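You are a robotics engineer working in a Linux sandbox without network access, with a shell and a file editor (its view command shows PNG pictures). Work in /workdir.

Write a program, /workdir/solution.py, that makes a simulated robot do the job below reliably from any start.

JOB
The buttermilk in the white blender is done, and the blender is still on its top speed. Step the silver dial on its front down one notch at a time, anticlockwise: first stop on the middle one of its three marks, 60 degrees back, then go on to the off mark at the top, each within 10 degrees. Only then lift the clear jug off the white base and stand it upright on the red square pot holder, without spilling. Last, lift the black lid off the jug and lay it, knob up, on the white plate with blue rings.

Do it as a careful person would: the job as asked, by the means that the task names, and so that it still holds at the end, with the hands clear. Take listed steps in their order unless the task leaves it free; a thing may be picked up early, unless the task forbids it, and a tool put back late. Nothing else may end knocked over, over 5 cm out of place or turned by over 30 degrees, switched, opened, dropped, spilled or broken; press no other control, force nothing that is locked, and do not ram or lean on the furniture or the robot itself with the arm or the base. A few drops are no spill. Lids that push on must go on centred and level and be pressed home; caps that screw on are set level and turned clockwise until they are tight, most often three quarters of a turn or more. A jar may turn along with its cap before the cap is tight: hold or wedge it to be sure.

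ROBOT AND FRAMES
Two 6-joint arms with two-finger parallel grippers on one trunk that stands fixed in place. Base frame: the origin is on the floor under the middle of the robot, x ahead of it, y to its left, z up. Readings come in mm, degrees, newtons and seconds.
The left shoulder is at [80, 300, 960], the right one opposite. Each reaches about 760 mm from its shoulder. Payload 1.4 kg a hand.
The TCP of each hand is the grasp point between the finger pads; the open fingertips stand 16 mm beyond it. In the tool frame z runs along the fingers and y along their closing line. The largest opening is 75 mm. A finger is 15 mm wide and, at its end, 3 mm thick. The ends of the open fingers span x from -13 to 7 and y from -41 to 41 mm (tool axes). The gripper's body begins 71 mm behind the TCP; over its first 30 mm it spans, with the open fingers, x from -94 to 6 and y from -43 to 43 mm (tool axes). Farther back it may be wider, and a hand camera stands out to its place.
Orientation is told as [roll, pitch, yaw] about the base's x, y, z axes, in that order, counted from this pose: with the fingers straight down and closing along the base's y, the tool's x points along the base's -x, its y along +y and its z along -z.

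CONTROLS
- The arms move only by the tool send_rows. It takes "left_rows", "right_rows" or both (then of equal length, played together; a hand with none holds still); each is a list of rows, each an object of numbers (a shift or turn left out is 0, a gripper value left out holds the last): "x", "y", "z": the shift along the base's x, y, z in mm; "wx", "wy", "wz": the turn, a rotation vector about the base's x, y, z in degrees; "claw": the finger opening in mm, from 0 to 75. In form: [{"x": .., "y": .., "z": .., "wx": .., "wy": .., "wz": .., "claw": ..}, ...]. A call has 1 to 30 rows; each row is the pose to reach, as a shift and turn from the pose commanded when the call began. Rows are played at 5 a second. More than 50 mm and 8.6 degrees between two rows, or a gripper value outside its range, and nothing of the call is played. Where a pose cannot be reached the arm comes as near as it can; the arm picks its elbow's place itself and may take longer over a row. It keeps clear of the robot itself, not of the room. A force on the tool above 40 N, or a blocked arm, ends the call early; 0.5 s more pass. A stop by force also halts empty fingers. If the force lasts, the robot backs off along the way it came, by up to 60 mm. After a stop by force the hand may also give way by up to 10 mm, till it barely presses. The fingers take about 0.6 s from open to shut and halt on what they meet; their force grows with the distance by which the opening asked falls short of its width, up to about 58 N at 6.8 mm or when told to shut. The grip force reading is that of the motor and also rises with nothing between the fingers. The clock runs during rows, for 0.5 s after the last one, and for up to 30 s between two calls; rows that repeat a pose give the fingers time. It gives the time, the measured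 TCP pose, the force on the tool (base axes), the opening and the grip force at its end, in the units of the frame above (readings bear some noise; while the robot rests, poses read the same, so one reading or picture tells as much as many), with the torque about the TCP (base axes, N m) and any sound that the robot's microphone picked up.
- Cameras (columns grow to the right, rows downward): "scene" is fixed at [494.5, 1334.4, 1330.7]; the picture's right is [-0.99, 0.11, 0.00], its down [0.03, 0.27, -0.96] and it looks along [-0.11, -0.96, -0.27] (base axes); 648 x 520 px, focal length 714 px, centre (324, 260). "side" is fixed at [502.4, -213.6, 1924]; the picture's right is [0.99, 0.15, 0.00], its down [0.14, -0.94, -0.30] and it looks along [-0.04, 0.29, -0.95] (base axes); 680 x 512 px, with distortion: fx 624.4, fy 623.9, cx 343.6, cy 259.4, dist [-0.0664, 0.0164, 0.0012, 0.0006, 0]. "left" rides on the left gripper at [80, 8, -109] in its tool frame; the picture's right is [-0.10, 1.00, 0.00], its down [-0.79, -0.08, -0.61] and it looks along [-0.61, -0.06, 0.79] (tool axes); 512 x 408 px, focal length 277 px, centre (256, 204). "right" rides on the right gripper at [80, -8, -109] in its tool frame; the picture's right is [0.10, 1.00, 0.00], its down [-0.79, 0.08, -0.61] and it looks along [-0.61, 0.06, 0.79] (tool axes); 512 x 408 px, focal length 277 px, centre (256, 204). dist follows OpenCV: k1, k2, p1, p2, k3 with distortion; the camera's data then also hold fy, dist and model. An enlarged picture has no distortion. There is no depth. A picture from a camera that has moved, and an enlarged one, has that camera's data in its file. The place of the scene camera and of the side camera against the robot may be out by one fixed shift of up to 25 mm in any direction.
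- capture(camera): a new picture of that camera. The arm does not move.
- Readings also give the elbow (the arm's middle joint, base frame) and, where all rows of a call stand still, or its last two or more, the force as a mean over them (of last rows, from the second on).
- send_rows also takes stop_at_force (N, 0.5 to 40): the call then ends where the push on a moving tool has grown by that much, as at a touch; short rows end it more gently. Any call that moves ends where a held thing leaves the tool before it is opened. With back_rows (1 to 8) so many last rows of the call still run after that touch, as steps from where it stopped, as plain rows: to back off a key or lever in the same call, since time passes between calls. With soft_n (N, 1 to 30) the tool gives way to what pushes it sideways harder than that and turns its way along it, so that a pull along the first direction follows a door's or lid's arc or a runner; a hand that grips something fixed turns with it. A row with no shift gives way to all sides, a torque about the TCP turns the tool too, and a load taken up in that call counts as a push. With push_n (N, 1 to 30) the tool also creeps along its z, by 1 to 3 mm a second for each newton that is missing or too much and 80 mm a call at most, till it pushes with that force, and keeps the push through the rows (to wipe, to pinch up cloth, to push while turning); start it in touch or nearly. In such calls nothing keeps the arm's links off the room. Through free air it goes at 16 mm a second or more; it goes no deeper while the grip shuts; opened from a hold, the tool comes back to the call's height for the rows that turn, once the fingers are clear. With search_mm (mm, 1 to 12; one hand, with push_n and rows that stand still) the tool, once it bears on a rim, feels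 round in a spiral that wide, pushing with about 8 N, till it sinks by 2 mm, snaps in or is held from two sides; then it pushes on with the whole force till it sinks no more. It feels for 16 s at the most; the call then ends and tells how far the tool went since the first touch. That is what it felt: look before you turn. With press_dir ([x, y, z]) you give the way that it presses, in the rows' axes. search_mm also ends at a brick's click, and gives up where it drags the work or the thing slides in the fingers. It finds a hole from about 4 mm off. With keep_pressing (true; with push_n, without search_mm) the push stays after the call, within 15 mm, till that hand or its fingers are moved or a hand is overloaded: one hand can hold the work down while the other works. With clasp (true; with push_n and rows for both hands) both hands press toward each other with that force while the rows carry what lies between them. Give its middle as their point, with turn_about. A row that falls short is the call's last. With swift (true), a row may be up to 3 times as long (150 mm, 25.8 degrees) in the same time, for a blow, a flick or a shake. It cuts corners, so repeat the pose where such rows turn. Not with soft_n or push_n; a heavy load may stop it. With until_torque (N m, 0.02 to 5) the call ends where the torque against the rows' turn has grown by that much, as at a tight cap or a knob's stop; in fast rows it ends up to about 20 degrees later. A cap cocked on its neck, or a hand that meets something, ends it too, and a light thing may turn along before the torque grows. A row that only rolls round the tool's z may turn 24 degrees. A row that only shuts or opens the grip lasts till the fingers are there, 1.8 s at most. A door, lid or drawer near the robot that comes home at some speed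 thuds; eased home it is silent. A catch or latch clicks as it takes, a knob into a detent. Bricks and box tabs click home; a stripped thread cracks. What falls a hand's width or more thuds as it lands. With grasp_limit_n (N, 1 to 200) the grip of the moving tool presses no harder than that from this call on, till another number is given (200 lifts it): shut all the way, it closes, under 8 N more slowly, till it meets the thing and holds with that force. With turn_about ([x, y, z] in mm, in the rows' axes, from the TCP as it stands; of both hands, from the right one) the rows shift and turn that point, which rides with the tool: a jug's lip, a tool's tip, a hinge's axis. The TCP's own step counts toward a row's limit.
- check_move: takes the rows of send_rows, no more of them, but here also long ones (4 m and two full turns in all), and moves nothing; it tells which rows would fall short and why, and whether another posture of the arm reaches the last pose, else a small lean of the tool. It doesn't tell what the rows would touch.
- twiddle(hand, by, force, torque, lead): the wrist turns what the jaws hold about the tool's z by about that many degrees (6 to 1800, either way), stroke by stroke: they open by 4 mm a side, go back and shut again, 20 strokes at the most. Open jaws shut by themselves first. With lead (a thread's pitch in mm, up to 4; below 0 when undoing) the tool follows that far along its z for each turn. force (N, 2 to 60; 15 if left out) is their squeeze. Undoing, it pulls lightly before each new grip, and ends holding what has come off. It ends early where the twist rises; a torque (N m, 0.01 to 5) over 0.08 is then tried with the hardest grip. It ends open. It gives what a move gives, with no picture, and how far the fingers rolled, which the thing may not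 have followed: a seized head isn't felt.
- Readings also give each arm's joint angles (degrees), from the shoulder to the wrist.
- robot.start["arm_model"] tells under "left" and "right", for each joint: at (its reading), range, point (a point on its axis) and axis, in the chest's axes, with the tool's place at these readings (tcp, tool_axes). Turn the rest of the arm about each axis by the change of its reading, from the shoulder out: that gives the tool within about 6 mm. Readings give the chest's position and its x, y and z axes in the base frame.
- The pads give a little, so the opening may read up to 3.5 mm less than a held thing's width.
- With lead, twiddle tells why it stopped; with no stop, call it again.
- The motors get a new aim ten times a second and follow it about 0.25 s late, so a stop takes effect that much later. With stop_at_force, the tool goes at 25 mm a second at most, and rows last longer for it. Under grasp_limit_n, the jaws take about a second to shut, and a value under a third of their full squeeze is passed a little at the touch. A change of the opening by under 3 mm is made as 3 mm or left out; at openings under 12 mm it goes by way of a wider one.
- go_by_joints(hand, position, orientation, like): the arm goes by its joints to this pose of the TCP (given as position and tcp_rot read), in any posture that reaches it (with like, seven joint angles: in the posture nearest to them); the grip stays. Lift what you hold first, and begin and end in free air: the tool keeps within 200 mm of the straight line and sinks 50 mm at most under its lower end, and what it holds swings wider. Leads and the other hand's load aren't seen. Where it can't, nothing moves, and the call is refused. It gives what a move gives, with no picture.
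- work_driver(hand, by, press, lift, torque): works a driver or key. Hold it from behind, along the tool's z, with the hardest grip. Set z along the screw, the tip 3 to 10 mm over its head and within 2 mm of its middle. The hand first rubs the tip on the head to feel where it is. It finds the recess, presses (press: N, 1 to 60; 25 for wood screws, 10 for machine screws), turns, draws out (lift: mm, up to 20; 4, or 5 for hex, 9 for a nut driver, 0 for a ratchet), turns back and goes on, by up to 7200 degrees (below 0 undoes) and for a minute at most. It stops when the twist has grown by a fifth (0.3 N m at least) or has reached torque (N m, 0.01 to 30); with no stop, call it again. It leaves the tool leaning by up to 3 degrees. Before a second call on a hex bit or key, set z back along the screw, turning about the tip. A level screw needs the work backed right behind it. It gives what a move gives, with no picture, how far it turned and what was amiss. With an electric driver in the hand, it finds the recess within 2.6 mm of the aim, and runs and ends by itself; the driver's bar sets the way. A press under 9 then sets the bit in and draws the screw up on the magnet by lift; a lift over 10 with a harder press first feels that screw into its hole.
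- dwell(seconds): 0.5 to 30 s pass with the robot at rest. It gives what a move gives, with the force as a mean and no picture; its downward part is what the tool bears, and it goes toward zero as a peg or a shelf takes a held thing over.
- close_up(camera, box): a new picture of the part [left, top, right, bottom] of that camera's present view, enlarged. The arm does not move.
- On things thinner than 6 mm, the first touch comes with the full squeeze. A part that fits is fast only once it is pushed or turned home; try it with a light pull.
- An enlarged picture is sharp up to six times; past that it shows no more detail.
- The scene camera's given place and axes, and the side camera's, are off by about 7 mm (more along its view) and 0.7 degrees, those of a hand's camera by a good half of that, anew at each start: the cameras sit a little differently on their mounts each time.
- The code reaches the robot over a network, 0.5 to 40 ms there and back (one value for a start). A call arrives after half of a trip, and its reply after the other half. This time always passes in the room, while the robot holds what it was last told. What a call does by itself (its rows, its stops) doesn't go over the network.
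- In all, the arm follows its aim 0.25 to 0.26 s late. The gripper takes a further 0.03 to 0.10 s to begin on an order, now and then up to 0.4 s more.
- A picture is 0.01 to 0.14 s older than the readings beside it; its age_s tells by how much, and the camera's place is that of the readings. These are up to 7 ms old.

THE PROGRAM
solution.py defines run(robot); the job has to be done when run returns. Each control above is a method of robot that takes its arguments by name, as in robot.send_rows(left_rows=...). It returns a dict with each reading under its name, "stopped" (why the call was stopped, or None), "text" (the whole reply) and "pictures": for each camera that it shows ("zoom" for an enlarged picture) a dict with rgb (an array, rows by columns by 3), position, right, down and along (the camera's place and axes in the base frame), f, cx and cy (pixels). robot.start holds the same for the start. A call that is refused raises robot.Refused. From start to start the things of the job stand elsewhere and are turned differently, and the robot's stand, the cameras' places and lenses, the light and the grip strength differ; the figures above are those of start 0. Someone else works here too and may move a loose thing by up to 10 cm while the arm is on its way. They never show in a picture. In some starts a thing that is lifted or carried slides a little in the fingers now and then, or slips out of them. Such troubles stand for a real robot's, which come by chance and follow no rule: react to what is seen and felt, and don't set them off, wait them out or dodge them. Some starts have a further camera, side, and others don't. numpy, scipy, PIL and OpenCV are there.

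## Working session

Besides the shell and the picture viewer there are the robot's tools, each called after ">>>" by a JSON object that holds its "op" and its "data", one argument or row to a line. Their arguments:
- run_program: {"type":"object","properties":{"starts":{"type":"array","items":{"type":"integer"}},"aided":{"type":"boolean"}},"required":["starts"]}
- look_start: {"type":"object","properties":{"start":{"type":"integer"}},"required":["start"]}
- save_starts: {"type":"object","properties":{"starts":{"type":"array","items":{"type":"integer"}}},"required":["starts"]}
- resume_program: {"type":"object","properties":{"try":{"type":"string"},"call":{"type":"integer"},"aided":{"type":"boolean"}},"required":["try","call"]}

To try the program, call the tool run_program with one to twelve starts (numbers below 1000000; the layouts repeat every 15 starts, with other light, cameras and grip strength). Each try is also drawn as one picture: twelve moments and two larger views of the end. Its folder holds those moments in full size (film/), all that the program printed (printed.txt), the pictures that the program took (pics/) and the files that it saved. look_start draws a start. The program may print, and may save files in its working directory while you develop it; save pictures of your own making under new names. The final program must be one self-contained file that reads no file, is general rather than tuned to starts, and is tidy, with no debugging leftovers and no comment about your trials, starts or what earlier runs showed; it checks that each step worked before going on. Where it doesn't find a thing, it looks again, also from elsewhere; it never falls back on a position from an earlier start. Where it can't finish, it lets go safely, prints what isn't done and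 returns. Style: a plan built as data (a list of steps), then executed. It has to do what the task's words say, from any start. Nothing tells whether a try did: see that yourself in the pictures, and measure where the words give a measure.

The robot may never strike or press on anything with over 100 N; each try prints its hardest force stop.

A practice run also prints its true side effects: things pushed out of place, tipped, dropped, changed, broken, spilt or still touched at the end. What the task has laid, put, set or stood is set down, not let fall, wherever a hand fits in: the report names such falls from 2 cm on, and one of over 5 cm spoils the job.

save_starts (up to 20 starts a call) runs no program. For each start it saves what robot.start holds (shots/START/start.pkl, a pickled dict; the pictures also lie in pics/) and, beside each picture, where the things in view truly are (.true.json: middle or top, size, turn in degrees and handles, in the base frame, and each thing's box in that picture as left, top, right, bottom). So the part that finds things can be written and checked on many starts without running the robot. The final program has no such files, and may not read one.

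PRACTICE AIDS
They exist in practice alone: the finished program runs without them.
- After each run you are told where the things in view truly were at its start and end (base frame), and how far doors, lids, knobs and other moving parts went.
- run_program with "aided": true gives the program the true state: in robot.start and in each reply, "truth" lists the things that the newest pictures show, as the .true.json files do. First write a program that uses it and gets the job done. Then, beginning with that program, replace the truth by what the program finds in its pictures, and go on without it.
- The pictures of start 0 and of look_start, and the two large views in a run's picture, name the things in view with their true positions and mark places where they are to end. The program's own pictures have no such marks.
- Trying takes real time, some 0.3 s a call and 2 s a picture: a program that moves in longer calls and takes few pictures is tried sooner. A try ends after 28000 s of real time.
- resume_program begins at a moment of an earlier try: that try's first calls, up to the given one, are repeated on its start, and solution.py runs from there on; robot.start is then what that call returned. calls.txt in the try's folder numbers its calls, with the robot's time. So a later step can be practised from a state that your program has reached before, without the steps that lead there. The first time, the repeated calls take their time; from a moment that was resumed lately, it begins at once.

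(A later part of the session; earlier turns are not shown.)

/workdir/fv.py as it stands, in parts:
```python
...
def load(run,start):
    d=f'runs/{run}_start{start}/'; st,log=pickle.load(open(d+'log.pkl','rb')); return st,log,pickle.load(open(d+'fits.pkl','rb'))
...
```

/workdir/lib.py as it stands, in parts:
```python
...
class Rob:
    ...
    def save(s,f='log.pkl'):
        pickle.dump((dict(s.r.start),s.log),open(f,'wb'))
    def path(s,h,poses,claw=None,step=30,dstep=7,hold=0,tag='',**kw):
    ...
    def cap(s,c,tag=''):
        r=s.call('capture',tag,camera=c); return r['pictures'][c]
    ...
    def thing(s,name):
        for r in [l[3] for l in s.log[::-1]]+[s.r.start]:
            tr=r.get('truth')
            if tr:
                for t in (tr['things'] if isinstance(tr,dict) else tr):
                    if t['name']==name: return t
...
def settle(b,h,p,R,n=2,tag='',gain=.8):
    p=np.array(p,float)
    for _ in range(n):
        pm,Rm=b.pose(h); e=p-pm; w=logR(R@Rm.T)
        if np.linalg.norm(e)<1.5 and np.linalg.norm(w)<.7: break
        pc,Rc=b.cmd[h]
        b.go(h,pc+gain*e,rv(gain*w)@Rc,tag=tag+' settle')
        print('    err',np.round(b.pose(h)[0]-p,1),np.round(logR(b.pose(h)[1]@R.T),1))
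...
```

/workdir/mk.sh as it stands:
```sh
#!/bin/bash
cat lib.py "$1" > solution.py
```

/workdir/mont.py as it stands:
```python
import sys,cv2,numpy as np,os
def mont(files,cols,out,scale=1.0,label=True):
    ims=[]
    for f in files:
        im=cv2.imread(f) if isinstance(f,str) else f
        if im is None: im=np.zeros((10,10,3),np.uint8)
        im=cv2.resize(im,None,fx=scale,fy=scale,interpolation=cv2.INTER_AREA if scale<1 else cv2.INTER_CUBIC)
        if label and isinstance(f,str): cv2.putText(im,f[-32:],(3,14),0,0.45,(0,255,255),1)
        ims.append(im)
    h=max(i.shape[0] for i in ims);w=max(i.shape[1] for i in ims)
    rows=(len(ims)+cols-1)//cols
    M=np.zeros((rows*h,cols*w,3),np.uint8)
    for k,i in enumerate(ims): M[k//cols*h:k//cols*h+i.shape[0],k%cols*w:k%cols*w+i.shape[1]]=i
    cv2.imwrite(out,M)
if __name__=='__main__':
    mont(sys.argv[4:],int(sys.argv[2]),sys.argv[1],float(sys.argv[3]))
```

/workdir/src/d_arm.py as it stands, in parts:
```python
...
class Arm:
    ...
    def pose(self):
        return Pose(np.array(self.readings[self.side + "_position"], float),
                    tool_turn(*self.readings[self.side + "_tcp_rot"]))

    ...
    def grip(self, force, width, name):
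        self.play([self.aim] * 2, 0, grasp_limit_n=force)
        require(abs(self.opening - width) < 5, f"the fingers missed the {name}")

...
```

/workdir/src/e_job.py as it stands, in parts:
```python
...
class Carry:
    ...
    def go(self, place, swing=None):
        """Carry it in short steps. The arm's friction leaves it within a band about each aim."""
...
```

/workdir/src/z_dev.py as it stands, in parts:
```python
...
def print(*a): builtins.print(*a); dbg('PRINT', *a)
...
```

View /workdir/runs/016_start1/film.png

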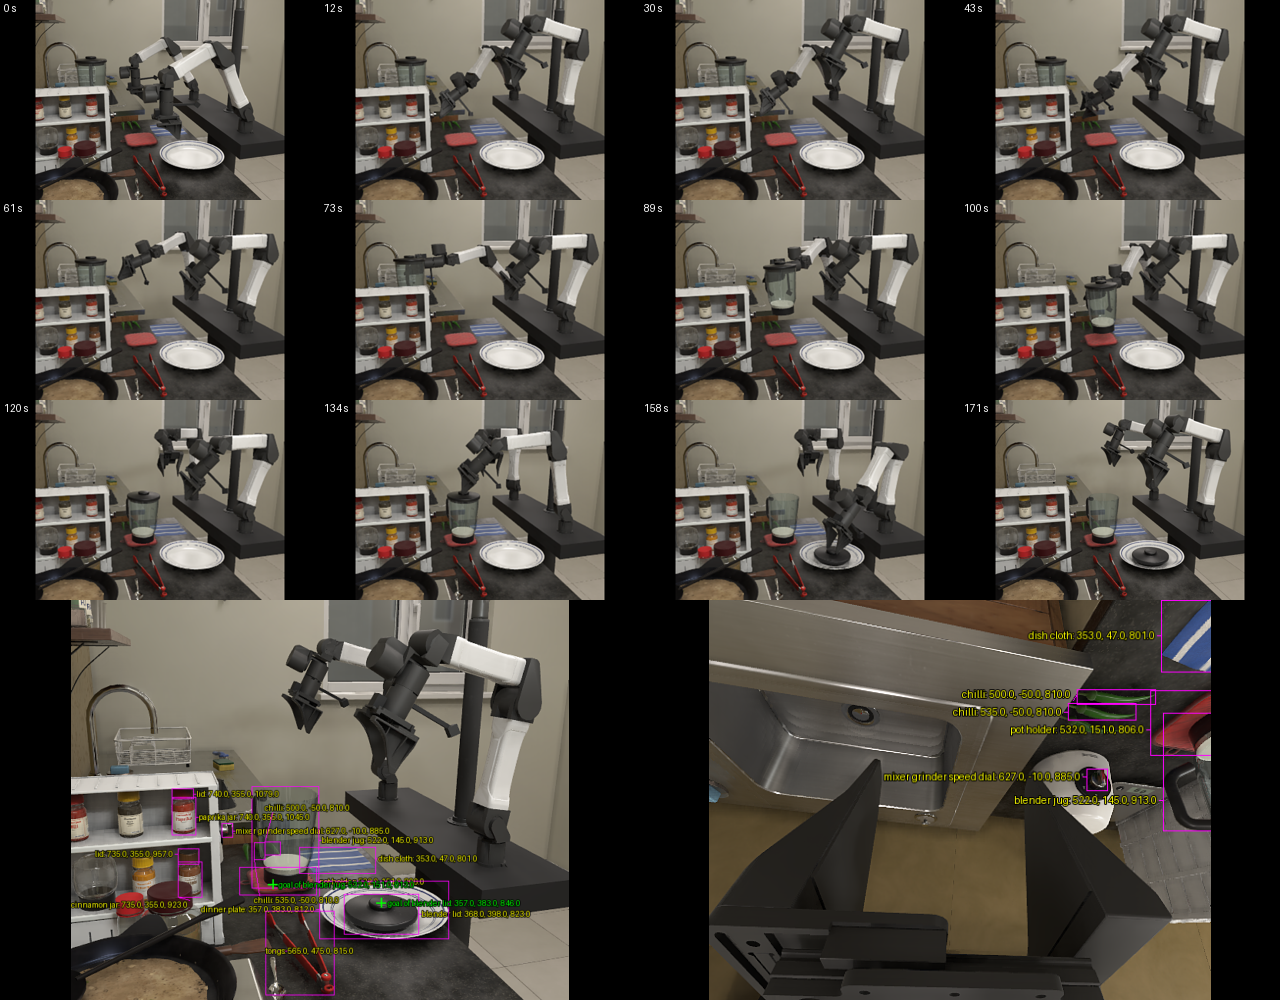

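```bash
cd /workdir && for s in 10 1; do sed -n '/== take_jug/,/== lift/p' runs/016_start$s/dbg.txt | grep -vE "TRUE (pot|dinner|mixer|blender lid)" | cut -c1-175; sed -n '/== lift/,$p' runs/016_start$s/dbg.txt | grep -E "TRUE blender jug|in hand" | head -2; done; python3 - <<'E'
import pickle,numpy as np,cv2,sys
sys.path.insert(0,'/workdir')
from mont import mont
ims=[]
for s in (10,1):
    st,log=pickle.load(open(f'/workdir/runs/016_start{s}/log.pkl','rb'))
    c=[(i,r) for i,(n,t,kw,r) in enumerate(log) if n=='capture' and kw['camera']=='right' and t in('take_jug','lift')]
    ims+=[np.ascontiguousarray((255*(r['pictures']['right']['rgb'][:,:,::-1]/255.)**.6).astype(np.uint8)) for i,r in c[1:4]]
mont(ims,3,'/workdir/v/a.png',1)
E
```

```text
== take_jug
[40] t=56.4 capture left
      TRUE blender jug [670.0, -85.0, 1053.0] tilt 0 yaw -90.0 z [950.0, 1155.0]  [[670.0, -168.0, 1077.0]]
    fit TIPS 0.93 at [ 334.4  293.1 1053.6] moved [-3.8  3.8  1. ] rot [-2.9 -1.1  4.5] 0.1s
    fit BLENDER 0.93 at [688.5 -56.4 834.8] moved  rot [ 2.4 -5.6 -1.1] 1.8s
[41] t=60.4 send_rows right p=[520.7, -179.7, 1068.8] r=[4.1, -70.7, -3.2] F=[6.1, 3.0, 1.2] w=45.8 g=0.0 q=[ 20.   -0.1 111.5  -1.  107.7   7.9]
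[42] t=60.4 capture right
      TRUE blender jug [670.0, -85.0, 1053.0] tilt 0 yaw -90.0 z [950.0, 1155.0]  [[670.0, -168.0, 1077.0]]
    fit HANDLED_JUG 0.95 at [673.  -53.4 966.4] moved [4.6 0.  9.8] rot [ 1.5 -1.9 -0.1] 0.4s
[43] t=62.7 send_rows right p=[599.7, -163.8, 1090.5] r=[30.6, -85.7, -29.8] F=[-4.0, -1.8, -0.8] w=45.8 g=0.1 q=[ 19.3  13.6 105.5 -25.2 108.5   3.4]
[44] t=63.4 send_rows right p=[604.6, -165.8, 1092.1] r=[26.3, -86.7, -26.3] F=[-4.5, -1.5, -1.2] w=45.8 g=0.1 q=[ 19.2  14.5 104.6 -25.9 109.1   2.5]
[45] t=63.4 capture right
      TRUE blender jug [670.0, -85.0, 1053.0] tilt 0 yaw -90.0 z [950.0, 1155.0]  [[670.0, -168.0, 1077.0]]
    fit HANDLED_JUG 0.97 at [677.  -57.5 963.1] moved [ 3.9 -4.2 -3.3] rot [ 1.1 -1.5  0.6] 0.2s
[46] t=65.5 send_rows right p=[681.9, -170.2, 1098.4] r=[31.4, -87.3, -31.7] F=[-9.0, -2.6, -2.4] w=45.6 g=0.1 q=[ 15.8  30.   82.1 -19.7 106.1   2.1]
[47] t=66.2 send_rows right p=[681.8, -169.6, 1098.2] r=[27.4, -87.1, -27.2] F=[-6.5, -2.2, -1.1] w=45.6 g=0.1 q=[ 15.7  30.   81.9 -19.3 105.4   2. ]
[48] t=67.0 send_rows right p=[682.0, -169.1, 1097.9] r=[27.6, -87.1, -27.0] F=[-2.5, -0.7, 2.5] w=45.6 g=0.0 q=[ 15.7  30.   81.9 -19.3 105.1   2. ]
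[49] t=67.7 send_rows right p=[680.9, -168.0, 1090.9] r=[17.7, -86.3, -16.8] F=[-5.7, -2.1, 0.0] w=45.6 g=0.0 q=[ 15.7  30.   82.6 -18.9 104.7   2.1]
[50] t=69.0 send_rows right p=[680.4, -167.3, 1089.4] r=[15.4, -86.1, -14.5] F=[-2.4, -0.4, 1.0] w=17.6 g=52.1 q=[ 15.8  30.   82.8 -18.9 104.8   2. ]
== lift
      TRUE blender jug [676.0, -87.0, 1053.0] tilt 0 yaw -85.0 z [950.0, 1155.0]  [[684.0, -169.0, 1077.0]]
    in hand 0.55 handle at [ 2.  -0.4  1.3] turned [0.4 2.5 2. ]
== take_jug
[40] t=56.1 capture left
      TRUE blender jug [720.0, -35.0, 1053.0] tilt 0 yaw -90.0 z [950.0, 1155.0]  [[720.0, -118.0, 1077.0]]
    fit TIPS 0.94 at [ 333.8  282.1 1043. ] moved [ 3.1 -1.1  1.2] rot [ 3.1 -0.9 -1.2] 0.2s
    fit BLENDER 0.75 at [731.1  -1.5 800. ] moved  rot [-1.8  1.8  2.1] 2.8s
[41] t=61.2 send_rows right p=[556.2, -137.5, 1069.5] r=[16.6, -70.9, -17.9] F=[1.6, 1.2, -0.9] w=44.8 g=0.0 q=[ 24.3  10.1 100.7  -0.9 113.3  13.9]
[42] t=61.2 capture right
      TRUE blender jug [720.0, -35.0, 1053.0] tilt 0 yaw -90.0 z [950.0, 1155.0]  [[720.0, -118.0, 1077.0]]
    fit HANDLED_JUG 0.93 at [727.3  -2.9 993. ] moved [15.6  8.3 21.9] rot [ 6.2 -3.7 -3. ] 0.3s
[43] t=63.5 send_rows right p=[640.8, -116.9, 1107.7] r=[78.4, -82.9, -80.5] F=[-7.0, -1.7, -0.3] w=44.8 g=0.0 q=[ 23.8  25.   88.3 -21.7 115.8   7.6]
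[44] t=64.3 send_rows right p=[650.8, -121.8, 1110.8] r=[84.0, -83.2, -86.9] F=[-7.6, -1.6, -1.7] w=44.8 g=0.0 q=[ 23.1  26.7  85.7 -21.7 116.    7.1]
[45] t=65.0 send_rows right p=[650.7, -120.9, 1107.3] r=[76.0, -83.7, -78.9] F=[-4.8, -2.2, -1.3] w=44.8 g=0.0 q=[ 23.2  26.9  85.4 -20.7 116.    6.9]
[46] t=65.7 send_rows right p=[650.7, -120.6, 1106.9] r=[75.7, -83.7, -78.6] F=[-2.5, -0.5, 0.2] w=44.8 g=0.2 q=[ 23.2  27.   85.4 -20.7 116.    6.9]
[47] t=65.7 capture right
      TRUE blender jug [720.0, -35.0, 1053.0] tilt 0 yaw -90.0 z [950.0, 1155.0]  [[720.0, -118.0, 1077.0]]
    fit HANDLED_JUG 0.96 at [730.3   3.2 987.9] moved [ 3.   6.1 -5.1] rot [ 6.2 -3.4 -2.5] 0.2s
[48] t=67.4 send_rows right p=[722.8, -121.7, 1108.8] r=[82.9, -83.4, -85.8] F=[-10.1, -3.5, -2.2] w=44.8 g=0.1 q=[ 20.1  43.9  58.6 -11.6 112.9   6.9]
[49] t=68.2 send_rows right p=[723.2, -119.4, 1108.3] r=[74.9, -83.6, -77.7] F=[-11.7, -5.3, -2.5] w=44.8 g=0.1 q=[ 20.2  44.5  56.8  -9.5 112.9   6.9]
[50] t=69.0 send_rows right p=[724.5, -119.7, 1108.8] r=[75.3, -83.3, -77.5] F=[0.9, -0.3, 1.1] w=44.8 g=0.1 q=[ 20.   44.6  56.5  -9.3 112.1   7.2]
[51] t=69.7 send_rows right p=[724.1, -118.8, 1108.1] r=[74.8, -83.4, -77.0] F=[-5.7, -2.7, 0.9] w=44.8 g=0.1 q=[ 20.1  44.7  56.5  -9.3 112.2   7.1]
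[52] t=70.8 send_rows right p=[723.9, -116.2, 1108.1] r=[74.9, -83.6, -76.5] F=[-4.5, -1.4, 1.3] w=17.6 g=59.0 q=[ 20.2  44.7  56.5  -9.4 111.8   6.9]
== lift
      TRUE blender jug [726.0, -37.0, 1053.0] tilt 0 yaw -85.0 z [950.0, 1155.0]  [[734.0, -120.0, 1077.0]]
    in hand 0.59 handle at [ 8.4 -1.   1.3] turned [0.1 1.1 3.2]
```

View /workdir/v/a.png

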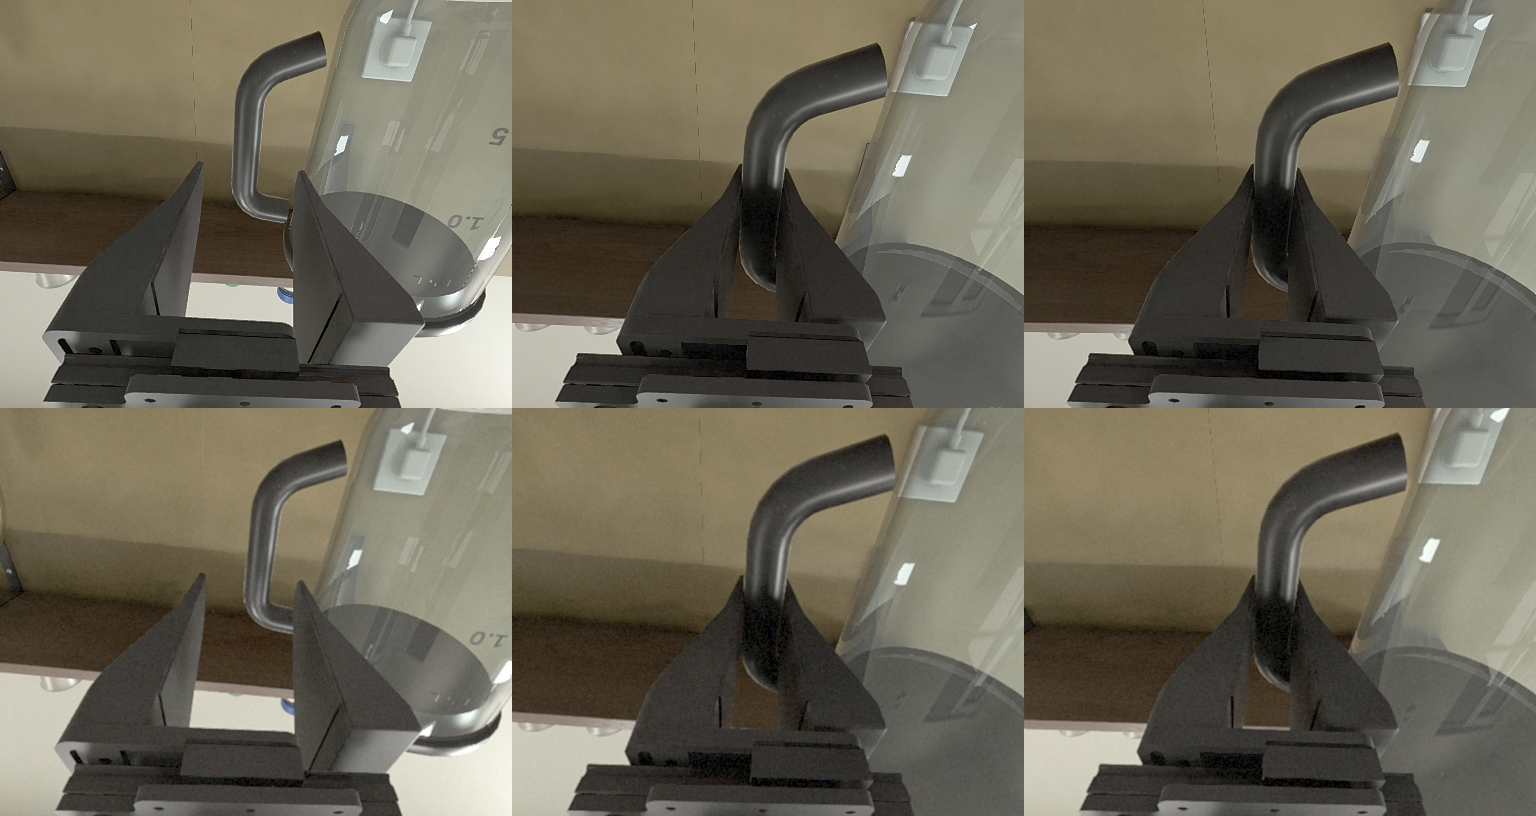

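```bash
cd /workdir && cat > e14.py <<'E'
def run(robot):
    b=Rob(robot); h='right'; b.show=lambda *a:None
    p0,R=b.pose(h)
    def look(tag):
        b.cap('scene'); t=b.thing('blender jug'); print(tag,'read',b.pose(h)[0],'w',b.last['right_grip_width'],'jug yaw',t['yaw'],'tilt',t['tilt'],t['handles'])
        return np.array(t['handles'][0])
    H0=look('start')
    for dz,depth in ((-15,0),(-15,8),(-15,16),(-8,8),(0,0),(0,6)):
        H=look('--- dz %s depth %s'%(dz,depth)); G=p0+(H-H0)+[64+depth,-1,dz]
        b.go(h,b.cmd[h][0]+G-[30,0,0]-b.pose(h)[0],b.cmd[h][1],step=15,claw=46); settle(b,h,G-[30,0,0],R)
        b.go(h,b.cmd[h][0]+[30,0,0],b.cmd[h][1],step=8); settle(b,h,G,R); look('in')
        b.grip(h,0,grasp_limit_n=200,hold=1); look('shut'); b.cap(h)
        b.grip(h,46,hold=2); b.go(h,b.cmd[h][0]-[60,0,0],b.cmd[h][1],step=15)
    b.save()
E
./mk.sh e14.py
```

```text
(no output)
```

>>> {"op": "resume_program", "data": {
  "try": "016_start10",
  "call": 44,
  "aided": true
}}

```text
start 10: the program ran to its end; ended at 123 s after 77 calls; force stops 0; side effects: mixer jug was dragged, not carried; picture: runs/017_start10/film.png
truly, at the start (base frame, mm): mixer grinder speed dial middle [577.0, -60.0, 885.0], turned to 120.0 degrees (shut 0.0, open 120.0); blender jug middle [670.0, -85.0, 1053.0], turned -90.0 degrees; pot holder middle [521.0, 151.0, 806.0], turned 91.0 degrees; blender lid middle [670.0, -60.0, 1162.0], turned -90.0 degrees; dinner plate middle [319.0, 403.0, 812.0], turned -177.0 degrees; tongs middle [515.0, 425.0, 815.0], turned -87.0 degrees; chilli middle [450.0, -100.0, 810.0], turned -80.0 degrees; chilli middle [485.0, -100.0, 810.0], turned -88.0 degrees; chilli middle [520.0, -100.0, 810.0],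 turned -96.0 degrees; oil spoon middle [565.0, 500.0, 807.0], turned 82.0 degrees; dish cloth middle [303.0, -3.0, 801.0], its own corners [[224.0, 82.0, 801.0], [219.0, -77.0, 801.0], [378.0, -84.0, 801.0], [383.0, 75.0, 801.0]], 100% lying open; lid middle [722.0, 437.0, 940.0], turned -72.0 degrees; wooden spatula middle [687.0, 506.0, 869.0], turned -178.0 degrees; mixer grinder middle [670.0, -60.0, 875.0], turned -90.0 degrees; kitchen scale tare button middle [694.0, 90.0, 819.0], slid to -0.0 (shut 0.0, open 2.0); steel oil bowl middle [688.0, 534.0, 831.0], turned -90.0 degrees
truly, at the end (base frame, mm): mixer grinder speed dial middle [577.0, -60.0, 885.0], turned to 0.0 degrees (shut 0.0, open 120.0); blender jug middle [712.0, -70.0, 1053.0], turned -65.0 degrees; pot holder middle [521.0, 151.0, 806.0], turned 91.0 degrees; blender lid middle [704.0, -46.0, 1162.0], turned -62.0 degrees; dinner plate middle [319.0, 403.0, 812.0], turned -177.0 degrees; mixer grinder middle [670.0, -60.0, 875.0], turned -90.0 degrees; chilli middle [520.0, -100.0, 810.0], turned -96.0 degrees; chilli middle [485.0, -100.0, 810.0], turned -88.0 degrees; mixer grinder cord middle [878.0, 18.0, 872.0]; tongs middle [515.0, 425.0, 815.0], turned -87.0 degrees; kitchen scale tare button middle [694.0, 90.0, 819.0], slid to -0.0 (shut 0.0, open 2.0); chilli middle [450.0, -100.0, 810.0], turned -80.0 degrees; mixer grinder plug middle [988.0, 50.0, 1030.0], turned -90.0 degrees; dish cloth middle [303.0, -3.0, 801.0], its own corners [[224.0, 82.0, 801.0], [219.0, -77.0, 801.0], [378.0, -84.0, 801.0], [383.0, 75.0, 801.0]], 100% lying open; kitchen scale middle [780.0, 145.0, 809.0], turned -90.0 degrees; oil spoon middle [565.0, 500.0, 807.0], turned 82.0 degrees
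truly, parts that move: mixer grinder speed dial turns from 0 (shut) to 120 (open) degrees: 120 at the start, 0 to 120 on the way, 0 at the end; kitchen scale tare button slides from 0 (shut) to 2 (open) mm: -0 at the start, -0 to -0 on the way, -0 at the end
```

```bash
cd /workdir && ls && cat build.sh && wc -l src/*.py
```

```text
build.sh
bundle.py
dv.py
e1.py
e10.py
e11.py
e12.py
e13.py
e14.py
e2.py
e3.py
e4.py
e5.py
e6.py
e7.py
e8.py
e9.py
fv.py
ld.py
lib.py
m1.py
m10.py
m11.py
m12.py
m13.py
m14.py
m15.py
m16.py
m2.py
m3.py
m4.py
m5.py
m6.py
m7.py
m8.py
m9.py
mk.sh
mont.py
ov.py
pics
runs
sh.py
shots
solution.py
src
start0
summ.py
v
#!/bin/bash
# ./build.sh [dev]
cd /workdir
python3 - "$1" <<'P'
import glob,sys
files=sorted(glob.glob('src/[a-y]*.py'))+(['src/z_dev.py'] if sys.argv[1]=='dev' else [])
open('solution.py','w').write('\n\n\n'.join(open(f).read().strip('\n') for f in files)+'\n')
P
python3 -c "import solution" && wc -l solution.py
   92 src/a_head.py
   98 src/b_shapes.py
  174 src/c_vision.py
  156 src/d_arm.py
  383 src/e_job.py
   64 src/z_dev.py
  967 total
```

```bash
cd /workdir && cat src/a_head.py src/b_shapes.py src/c_vision.py
```

```text
"""Switch the blender off, stand its jug on the pot holder and lay the lid on the plate.

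Things are found by fitting their known outlines to the hand cameras' pictures. The arms are
soft and their readings are off by some degrees, so each grasp is aimed from close by, each
setting down is watched by the other hand's camera, and heights are found by touch.
Lengths are in mm and angles in degrees.
"""
from collections import namedtuple
from itertools import product

import cv2
import numpy as np
from scipy.ndimage import map_coordinates
from scipy.spatial.transform import Rotation

UP = np.array([0.0, 0.0, 1.0])
FINGERS_DOWN = np.diag([-1.0, 1.0, -1.0])


class Trouble(Exception):
    """A step could not be finished."""


def require(condition, complaint):
    if not condition:
        raise Trouble(complaint)


# ---------------------------------------------------------------- geometry

def unit(vector):
    return np.asarray(vector, float) / np.linalg.norm(vector)


def rotation(vector):
    return Rotation.from_rotvec(np.asarray(vector, float), degrees=True).as_matrix()


def rotation_vector(matrix):
    return Rotation.from_matrix(matrix).as_rotvec(degrees=True)


def yawed(angle):
    return rotation(UP * angle)


def heading(vector):
    return np.degrees(np.arctan2(vector[1], vector[0]))


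def level(vector):
    return np.array([vector[0], vector[1], 0.0])


def tool_turn(roll, pitch, yaw):
    return Rotation.from_euler("xyz", [roll, pitch, yaw], degrees=True).as_matrix() @ FINGERS_DOWN


def tool_angles(turn):
    return Rotation.from_matrix(turn @ FINGERS_DOWN.T).as_euler("xyz", degrees=True)


class Pose(namedtuple("Pose", "place turn")):
    """A frame: its origin and its rotation matrix."""

    def at(self, points):
        return np.asarray(points, float) @ self.turn.T + self.place

    def own(self, points):
        return (np.asarray(points, float) - self.place) @ self.turn

    def moved(self, shift=(0, 0, 0), spin=(0, 0, 0)):
        return Pose(self.place + np.asarray(shift, float), rotation(spin) @ self.turn)

    def swung(self, pivot, spin):
        swing = rotation(spin)
        return Pose(pivot + swing @ (self.place - pivot), swing @ self.turn)

    def gap_to(self, other):
        return other.place - self.place, rotation_vector(other.turn @ self.turn.T)

    def path_to(self, other, longest, widest):
        """Even steps to the other pose, none longer or turning wider than this."""
        shift, spin = self.gap_to(other)
        count = int(max(np.linalg.norm(shift) / longest, np.linalg.norm(spin) / widest)) + 1
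        return [self.moved(shift * share, spin * share) for share in np.arange(1, count + 1) / count]


def upright(place, yaw=0.0):
    return Pose(np.asarray(place, float), yawed(yaw))


# ---------------------------------------------------------------- shapes

LIGHT, WHITE, RED = 0, 1, 2

# A convex piece of a thing. sign: +1 where it is lighter (or redder) than what lies round it.
# kind: a "solid" hides other parts' edges, a "mark" lies on a surface and is never hidden, a
# "band" is the near side of an upright cylinder. keep picks the outline points that count.
Part = namedtuple("Part", "points sign layer kind keep", defaults=(LIGHT, "solid", None))


def lathe(*profile):
    """Points of a body of revolution about z, from (radius, height) pairs."""
    angles = np.linspace(0, 2 * np.pi, 64, endpoint=False)
    return np.concatenate([np.c_[radius * np.cos(angles), radius * np.sin(angles), np.full(64, height)]
                           for radius, height in profile])


def rod(start, end, radius):
    ball = lathe(*((radius * np.cos(a), radius * np.sin(a)) for a in np.linspace(-1.3, 1.3, 7)))[::4]
    return np.r_[ball + start, ball + end]


def rounded_square(half, corner, height):
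    ring = lathe((corner, height))
    return ring + (half - corner) * np.sign(ring) * [1, 1, 0]


def finger(side, opening, root):
    """A finger in the tool frame, from its tip back to root: (z, far edge's x, thickness)."""
    z, x, thickness = root
    corners = [(6.5, 0, 16), (-6.7, 0, 16), (6.5, 2.6, 16), (-6.7, 2.6, 16),
               (6.5, 0, z), (x, 0, z), (6.5, thickness, z)]
    return (np.array(corners) + [0, opening / 2, 0]) * [1, side, 1]


def fingertips(opening):
    def near_tip(points):
        return (points[:, 2] > -10) | ((points[:, 2] > -30) & (np.abs(points[:, 1]) < opening / 2 + 0.5))
    return [Part(finger(side, opening, (-34, -40.8, 11.7)), -1, keep=near_tip) for side in (1, -1)]


GRIPPER_BODY = np.array(list(product((-60, 6), (-60, 60), (-66, -100))), float)
HAND_CORNERS = np.array([(0, -27, 16), (0, 27, 16), (0, -45, -70), (0, 45, -70), (95, -30, -110), (95, 15, -110)])
FINGER_CORNER = np.array([6.5, 0, 16])


class Lens:
    """A hand camera in its tool frame; error is how far it truly sits from its given place."""

    def __init__(self, picture, tool):
        self.place = tool.own(picture["position"])
        self.axes = np.array([picture["right"], picture["down"], picture["along"]]) @ tool.turn
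        self.focal = picture["f"]
        self.centre = np.array([picture["cx"], picture["cy"]])
        self.size = np.array(picture["rgb"].shape[1::-1])
        self.error = np.zeros(3)

    def project(self, points):
        local = (points - self.place - self.error) @ self.axes.T
        return self.focal * local[..., :2] / np.maximum(local[..., 2:], 1.0) + self.centre

    def mask(self, opening):
        mask = np.zeros(self.size[::-1], np.uint8)
        if opening is not None:
            for piece in [finger(side, opening, (-66, -63, 23)) for side in (1, -1)] + [GRIPPER_BODY]:
                cv2.fillConvexPoly(mask, cv2.convexHull(self.project(piece).astype(np.int32)), 1)
        return cv2.dilate(mask, np.ones((13, 13), np.uint8)) > 0


# Each thing's own frame stands on the middle of its foot. The blender's dial faces -x, and the
# jug's handle points to -y.
DIAL_AXIS = unit([1, 0, -0.06])
DIAL = Pose(np.array([-81.5, 0, 84.4]), np.array([np.cross([0, 1, 0], -DIAL_AXIS), [0, 1, 0], -DIAL_AXIS]).T)
BLADE_HEIGHT = 24
BASE_RADIUS, BASE_HEIGHT = 85, 150
DISC = [Part(DIAL.at(lathe((35.8, 0), (35.8, -5))), -1, kind="mark")]
BLENDER = DISC + [Part(lathe((85, 12), (84.4, 40), (81.8, 90), (77.4, 115), (61, 149)), 1, WHITE,
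                       keep=lambda points: points[:, 2] < 143)]

HANDLE_LINE = [(0, -74, 77.5), (0, -99, 88.8), (0, -108, 102.5), (0, -108, 168), (0, -99, 178.3), (0, -78, 182)]
HANDLE_GRIP = np.array([0, -108, 130.0])
COLLAR = [Part(np.array([[51, 0, 0], [51, 0, 33.0]]), -1, kind="band")]
HANDLED_JUG = COLLAR + [Part(rod(start, end, 8.7), -1, keep=lambda points: points[:, 1] < -77)
                        for start, end in zip(HANDLE_LINE, HANDLE_LINE[1:])]
JUG_MASS_CENTRE = np.array([0, -8, 88.0])
LID_SEAT = 193

KNOB_FOOT = 28
LID = [Part(lathe((72, 13), (72, 22), (69, 25), (25, KNOB_FOOT)), -1),
       Part(lathe((25, KNOB_FOOT), (25, 36), (22, 39)), -1)]
BARE_LID = LID + [Part(lathe((62, 0), (63, 12)), -1)]

POT_HOLDER = [Part(np.r_[rounded_square(73, 34.5, 4), rounded_square(73, 34.5, 7)], 1, RED)]
POT_HOLDER_TOP = 12
PLATE = [Part(lathe((130, 22.4), (130, 24)), 1, WHITE)]
PLATE_WELL = 6


# ---------------------------------------------------------------- vision

Sighting = namedtuple("Sighting", "pose support")


class View:
    """A hand camera's picture, with the part that the hand's own gripper hides."""

    def __init__(self, picture, tool, lens, opening):
        self.eye = picture["position"] + tool.turn @ lens.error
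        self.axes = np.array([picture["right"], picture["down"], picture["along"]])
        self.focal = picture["f"]
        self.centre = np.array([picture["cx"], picture["cy"]])
        self.tool, self.lens = tool, lens
        self.hidden = lens.mask(opening)
        rgb = cv2.GaussianBlur(picture["rgb"].astype(np.float32), (0, 0), 0.7)
        most, least = rgb.max(2), rgb.min(2)
        redness = (rgb[..., 0] - rgb[..., 1:].max(2)) / (rgb.sum(2) + 30)
        self.layers = np.stack([most + 1.5 * (most - least), least, 1000 * np.clip(redness - 0.04, 0, 0.1)])
        self.size = np.array(rgb.shape[1::-1])
        self.covered = np.zeros(rgb.shape[:2], np.uint8)

    def project(self, points):
        local = (points - self.eye) @ self.axes.T
        return self.focal * local[..., :2] / np.maximum(local[..., 2:], 1.0) + self.centre

    def scale(self, point):
        """Pixels per mm at this point."""
        return self.focal / max((point - self.eye) @ self.axes[2], 40.0)

    def cover(self, points):
        """Leave out what lies behind the convex body with these corners."""
        cv2.fillConvexPoly(self.covered, cv2.convexHull(self.project(points).astype(np.int32)), 1)

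    def shows(self, points):
        pixels = np.clip(self.project(points), 0, self.size - 1).astype(int)
        inside = ((pixels > 2) & (pixels < self.size - 3)).all(-1)
        whole = np.clip(self.lens.project(self.tool.own(points)), 0, self.lens.size - 1).astype(int)
        return inside & ~self.hidden[whole[..., 1], whole[..., 0]] & (self.covered[pixels[..., 1], pixels[..., 0]] == 0)

    def read(self, layer, pixels, order=1):
        layer = np.broadcast_to(layer, pixels.shape[:-1])
        return map_coordinates(self.layers, [layer, pixels[..., 1] - 0.5, pixels[..., 0] - 0.5],
                               order=order, mode="nearest")

    def contrast(self, edges, pixels, reach, order=1):
        """The step across each edge, the expected way round: plain, and relative to the light."""
        inner, outer = pixels - edges.normals * reach, pixels + edges.normals * reach
        inside, outside = self.read(edges.layers, inner, order), self.read(edges.layers, outer, order)
        step = edges.signs * (inside - outside)
        return step, step / (np.abs(inside) + np.abs(outside) + 30)


Edges = namedtuple("Edges", "points normals layers signs")


def border(view, part, pose):
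    """The corners of a part's outline, in order, in the thing's own frame."""
    if part.kind == "band":
        (radius, _, bottom), (_, _, top) = part.points
        eye = pose.own(view.eye)
        angles = np.radians(heading(eye)) + np.linspace(-1, 1, 21) * np.arccos(
            min(1.0, radius / np.hypot(*eye[:2])))
        arc = radius * np.c_[np.cos(angles), np.sin(angles), np.zeros(21)]
        return np.r_[arc + UP * bottom, arc[::-1] + UP * top]
    pixels = view.project(pose.at(part.points)).astype(np.float32)
    return part.points[cv2.convexHull(pixels, returnPoints=False)[:, 0]]


def outline(view, shape, pose, spacing):
    """Evenly spaced points on the shape's outline, with their outward normals in the picture."""
    borders = [border(view, part, pose) for part in shape]
    polygons = [view.project(pose.at(corners)).astype(np.float32) for corners in borders]
    columns = []
    for part, corners, polygon in zip(shape, borders, polygons):
        sides = np.roll(corners, -1, 0) - corners
        lengths = np.linalg.norm(sides, axis=1) + 1e-6
        ends = np.cumsum(lengths)
        along = np.arange(spacing / 2, ends[-1], spacing)
        index = np.searchsorted(ends, along)
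        points = corners[index] + sides[index] * (1 - (ends[index] - along) / lengths[index])[:, None]
        normals = (np.roll(polygon, -1, 0) - polygon)[index][:, ::-1] * [1, -1]
        normals /= np.linalg.norm(normals, axis=1, keepdims=True) + 1e-9
        normals *= np.sign(cv2.contourArea(polygon, oriented=True))
        keep = np.ones(len(points), bool) if part.keep is None else part.keep(points)
        beside = view.project(pose.at(points)) + normals
        for other, cover in zip(shape, polygons):
            if other is not part and other.kind == "solid" and part.kind != "mark":
                keep &= np.array([cv2.pointPolygonTest(cover, tuple(p), False) < 0 for p in beside], bool)
        columns.append((points[keep], normals[keep], np.full(keep.sum(), part.layer),
                        np.full(keep.sum(), part.sign)))
    return Edges(*map(np.concatenate, zip(*columns)))


def search(view, shape, pose, spread, step, count):
    """The best few places, within a box of this half size, for the outline to lie on edges."""
    edges = outline(view, shape, pose, 1.8 * step)
    shifts = np.array(list(product(*(np.arange(-(half // step), half // step + 1) * step for half in spread))))
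    shifts = shifts @ pose.turn.T
    points = pose.at(edges.points) + shifts[:, None]
    shown = view.shows(points)
    _, strength = view.contrast(edges, view.project(points), 0.8 * step * view.scale(pose.place), 0)
    scores = (np.clip(strength / 0.2, -0.5, 1) * shown).sum(1) / (shown.sum(1) + 0.25 * len(edges.points) + 1)
    found = []
    for _ in range(count):
        best = np.argmax(scores)
        found.append(Sighting(pose.moved(shifts[best]), scores[best]))
        scores = np.where(np.linalg.norm(shifts - shifts[best], axis=1) > 2.9 * step, scores, -1)
    return found


def refine(view, shape, pose, prior, leeway, reach):
    """Pull the outline onto the nearest edges. leeway: how far shift and turn may leave the prior."""
    frame = np.kron(np.eye(2), prior.turn)
    stiffness = frame @ np.diag(np.maximum(leeway, 1e-3) ** -2.0) @ frame.T
    support = 0.0
    for window in reach * np.array([1, 0.8, 0.6, 0.45, 0.35, 0.3, 0.25]):
        scale = view.scale(pose.place)
        edges = outline(view, shape, pose, reach / 2)
        total = len(edges.points)
        edges = Edges(*(column[view.shows(pose.at(edges.points))] for column in edges))
        if len(edges.points) < 20:
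            return Sighting(pose, 0.0)
        pixels = view.project(pose.at(edges.points))
        width = max(2.5, window * scale)
        offsets = np.linspace(-width, width, 41)
        probes = pixels + offsets[:, None, None] * edges.normals
        step, strength = np.mean([view.contrast(edges, probes, max(1.0, gap * scale))
                                  for gap in (0.4, 1.0, 2.0)], 0)
        best = np.argmax(step * np.exp(-0.4 * (offsets[:, None] / width) ** 2), 0)
        misses, strength = offsets[best], strength[best, np.arange(len(best))]
        weights = np.clip(strength / 0.15, 0, 1) ** 2 / (1 + (2.5 * misses / width) ** 2) ** 2
        weights *= 12 / len(misses) / max(0.5, 0.3 * scale) ** 2
        slopes = np.stack([((view.project(pose.moved(nudge[:3], nudge[3:]).at(edges.points)) - pixels)
                            * edges.normals).sum(1) for nudge in np.eye(6)], 1)
        change = np.linalg.solve(slopes.T * weights @ slopes + stiffness,
                                 slopes.T * weights @ misses + stiffness @ np.r_[pose.gap_to(prior)])
        pose = pose.moved(change[:3], change[3:])
        found = (strength > 0.06) & (np.abs(misses) < max(1.5, 1.2 * scale))
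        support = found.sum() / max(len(found), 0.45 * total)
    return Sighting(pose, support)


def locate(view, shape, guesses, spread, sway, step=5.0):
    """The best fit near any of the guesses: within spread (mm) and about sway (degrees) of it."""
    tries = [(sighting, guess) for guess in guesses for sighting in search(view, shape, guess, spread, step, 3)]
    tries.sort(key=lambda entry: -entry[0].support)
    fits = [refine(view, shape, sighting.pose, guess, np.r_[spread, sway], 1.3 * step)
            for sighting, guess in tries[:5]]
    return max(fits, key=lambda fit: fit.support, default=Sighting(None, 0.0))


def dial_angle(view, blender):
    """How far clockwise from the off mark the dial's blade points, and how plainly it shows."""
    def read(angles, along, across, height):
        turn = np.radians(angles)[:, None, None]
        up = along * np.cos(turn) - across * np.sin(turn)
        right = along * np.sin(turn) + across * np.cos(turn)
        points = np.stack([up, -right, np.full(up.shape, height)], -1)
        return view.read(WHITE, view.project(blender.at(DIAL.at(points))))

    tilts = np.arange(-12, 12.1, 0.5)
    along, across = np.meshgrid(np.arange(24, 32.1, 0.5), np.arange(-3, 3.1, 0.5))
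    ink = sum((read(tilts + mark, along, across, 0) * np.exp(-(across / 2.5) ** 2)).mean((1, 2))
              for mark in (0, 60, 120))
    angles = np.arange(-30, 150, 0.5)
    along, across = np.meshgrid(np.arange(-15, 15.1, 0.5), np.arange(-7, 7.1, 0.25))
    profiles = np.log(read(angles, along, across, BLADE_HEIGHT) + 20).mean(2)
    lines = (np.diff(profiles) ** 2).sum(1)
    best = np.argmax(lines)
    rivals = lines[np.abs((angles - angles[best] + 90) % 180 - 90) > 15]
    return angles[best] - tilts[np.argmax(ink)], lines[best] / rivals.max()
```

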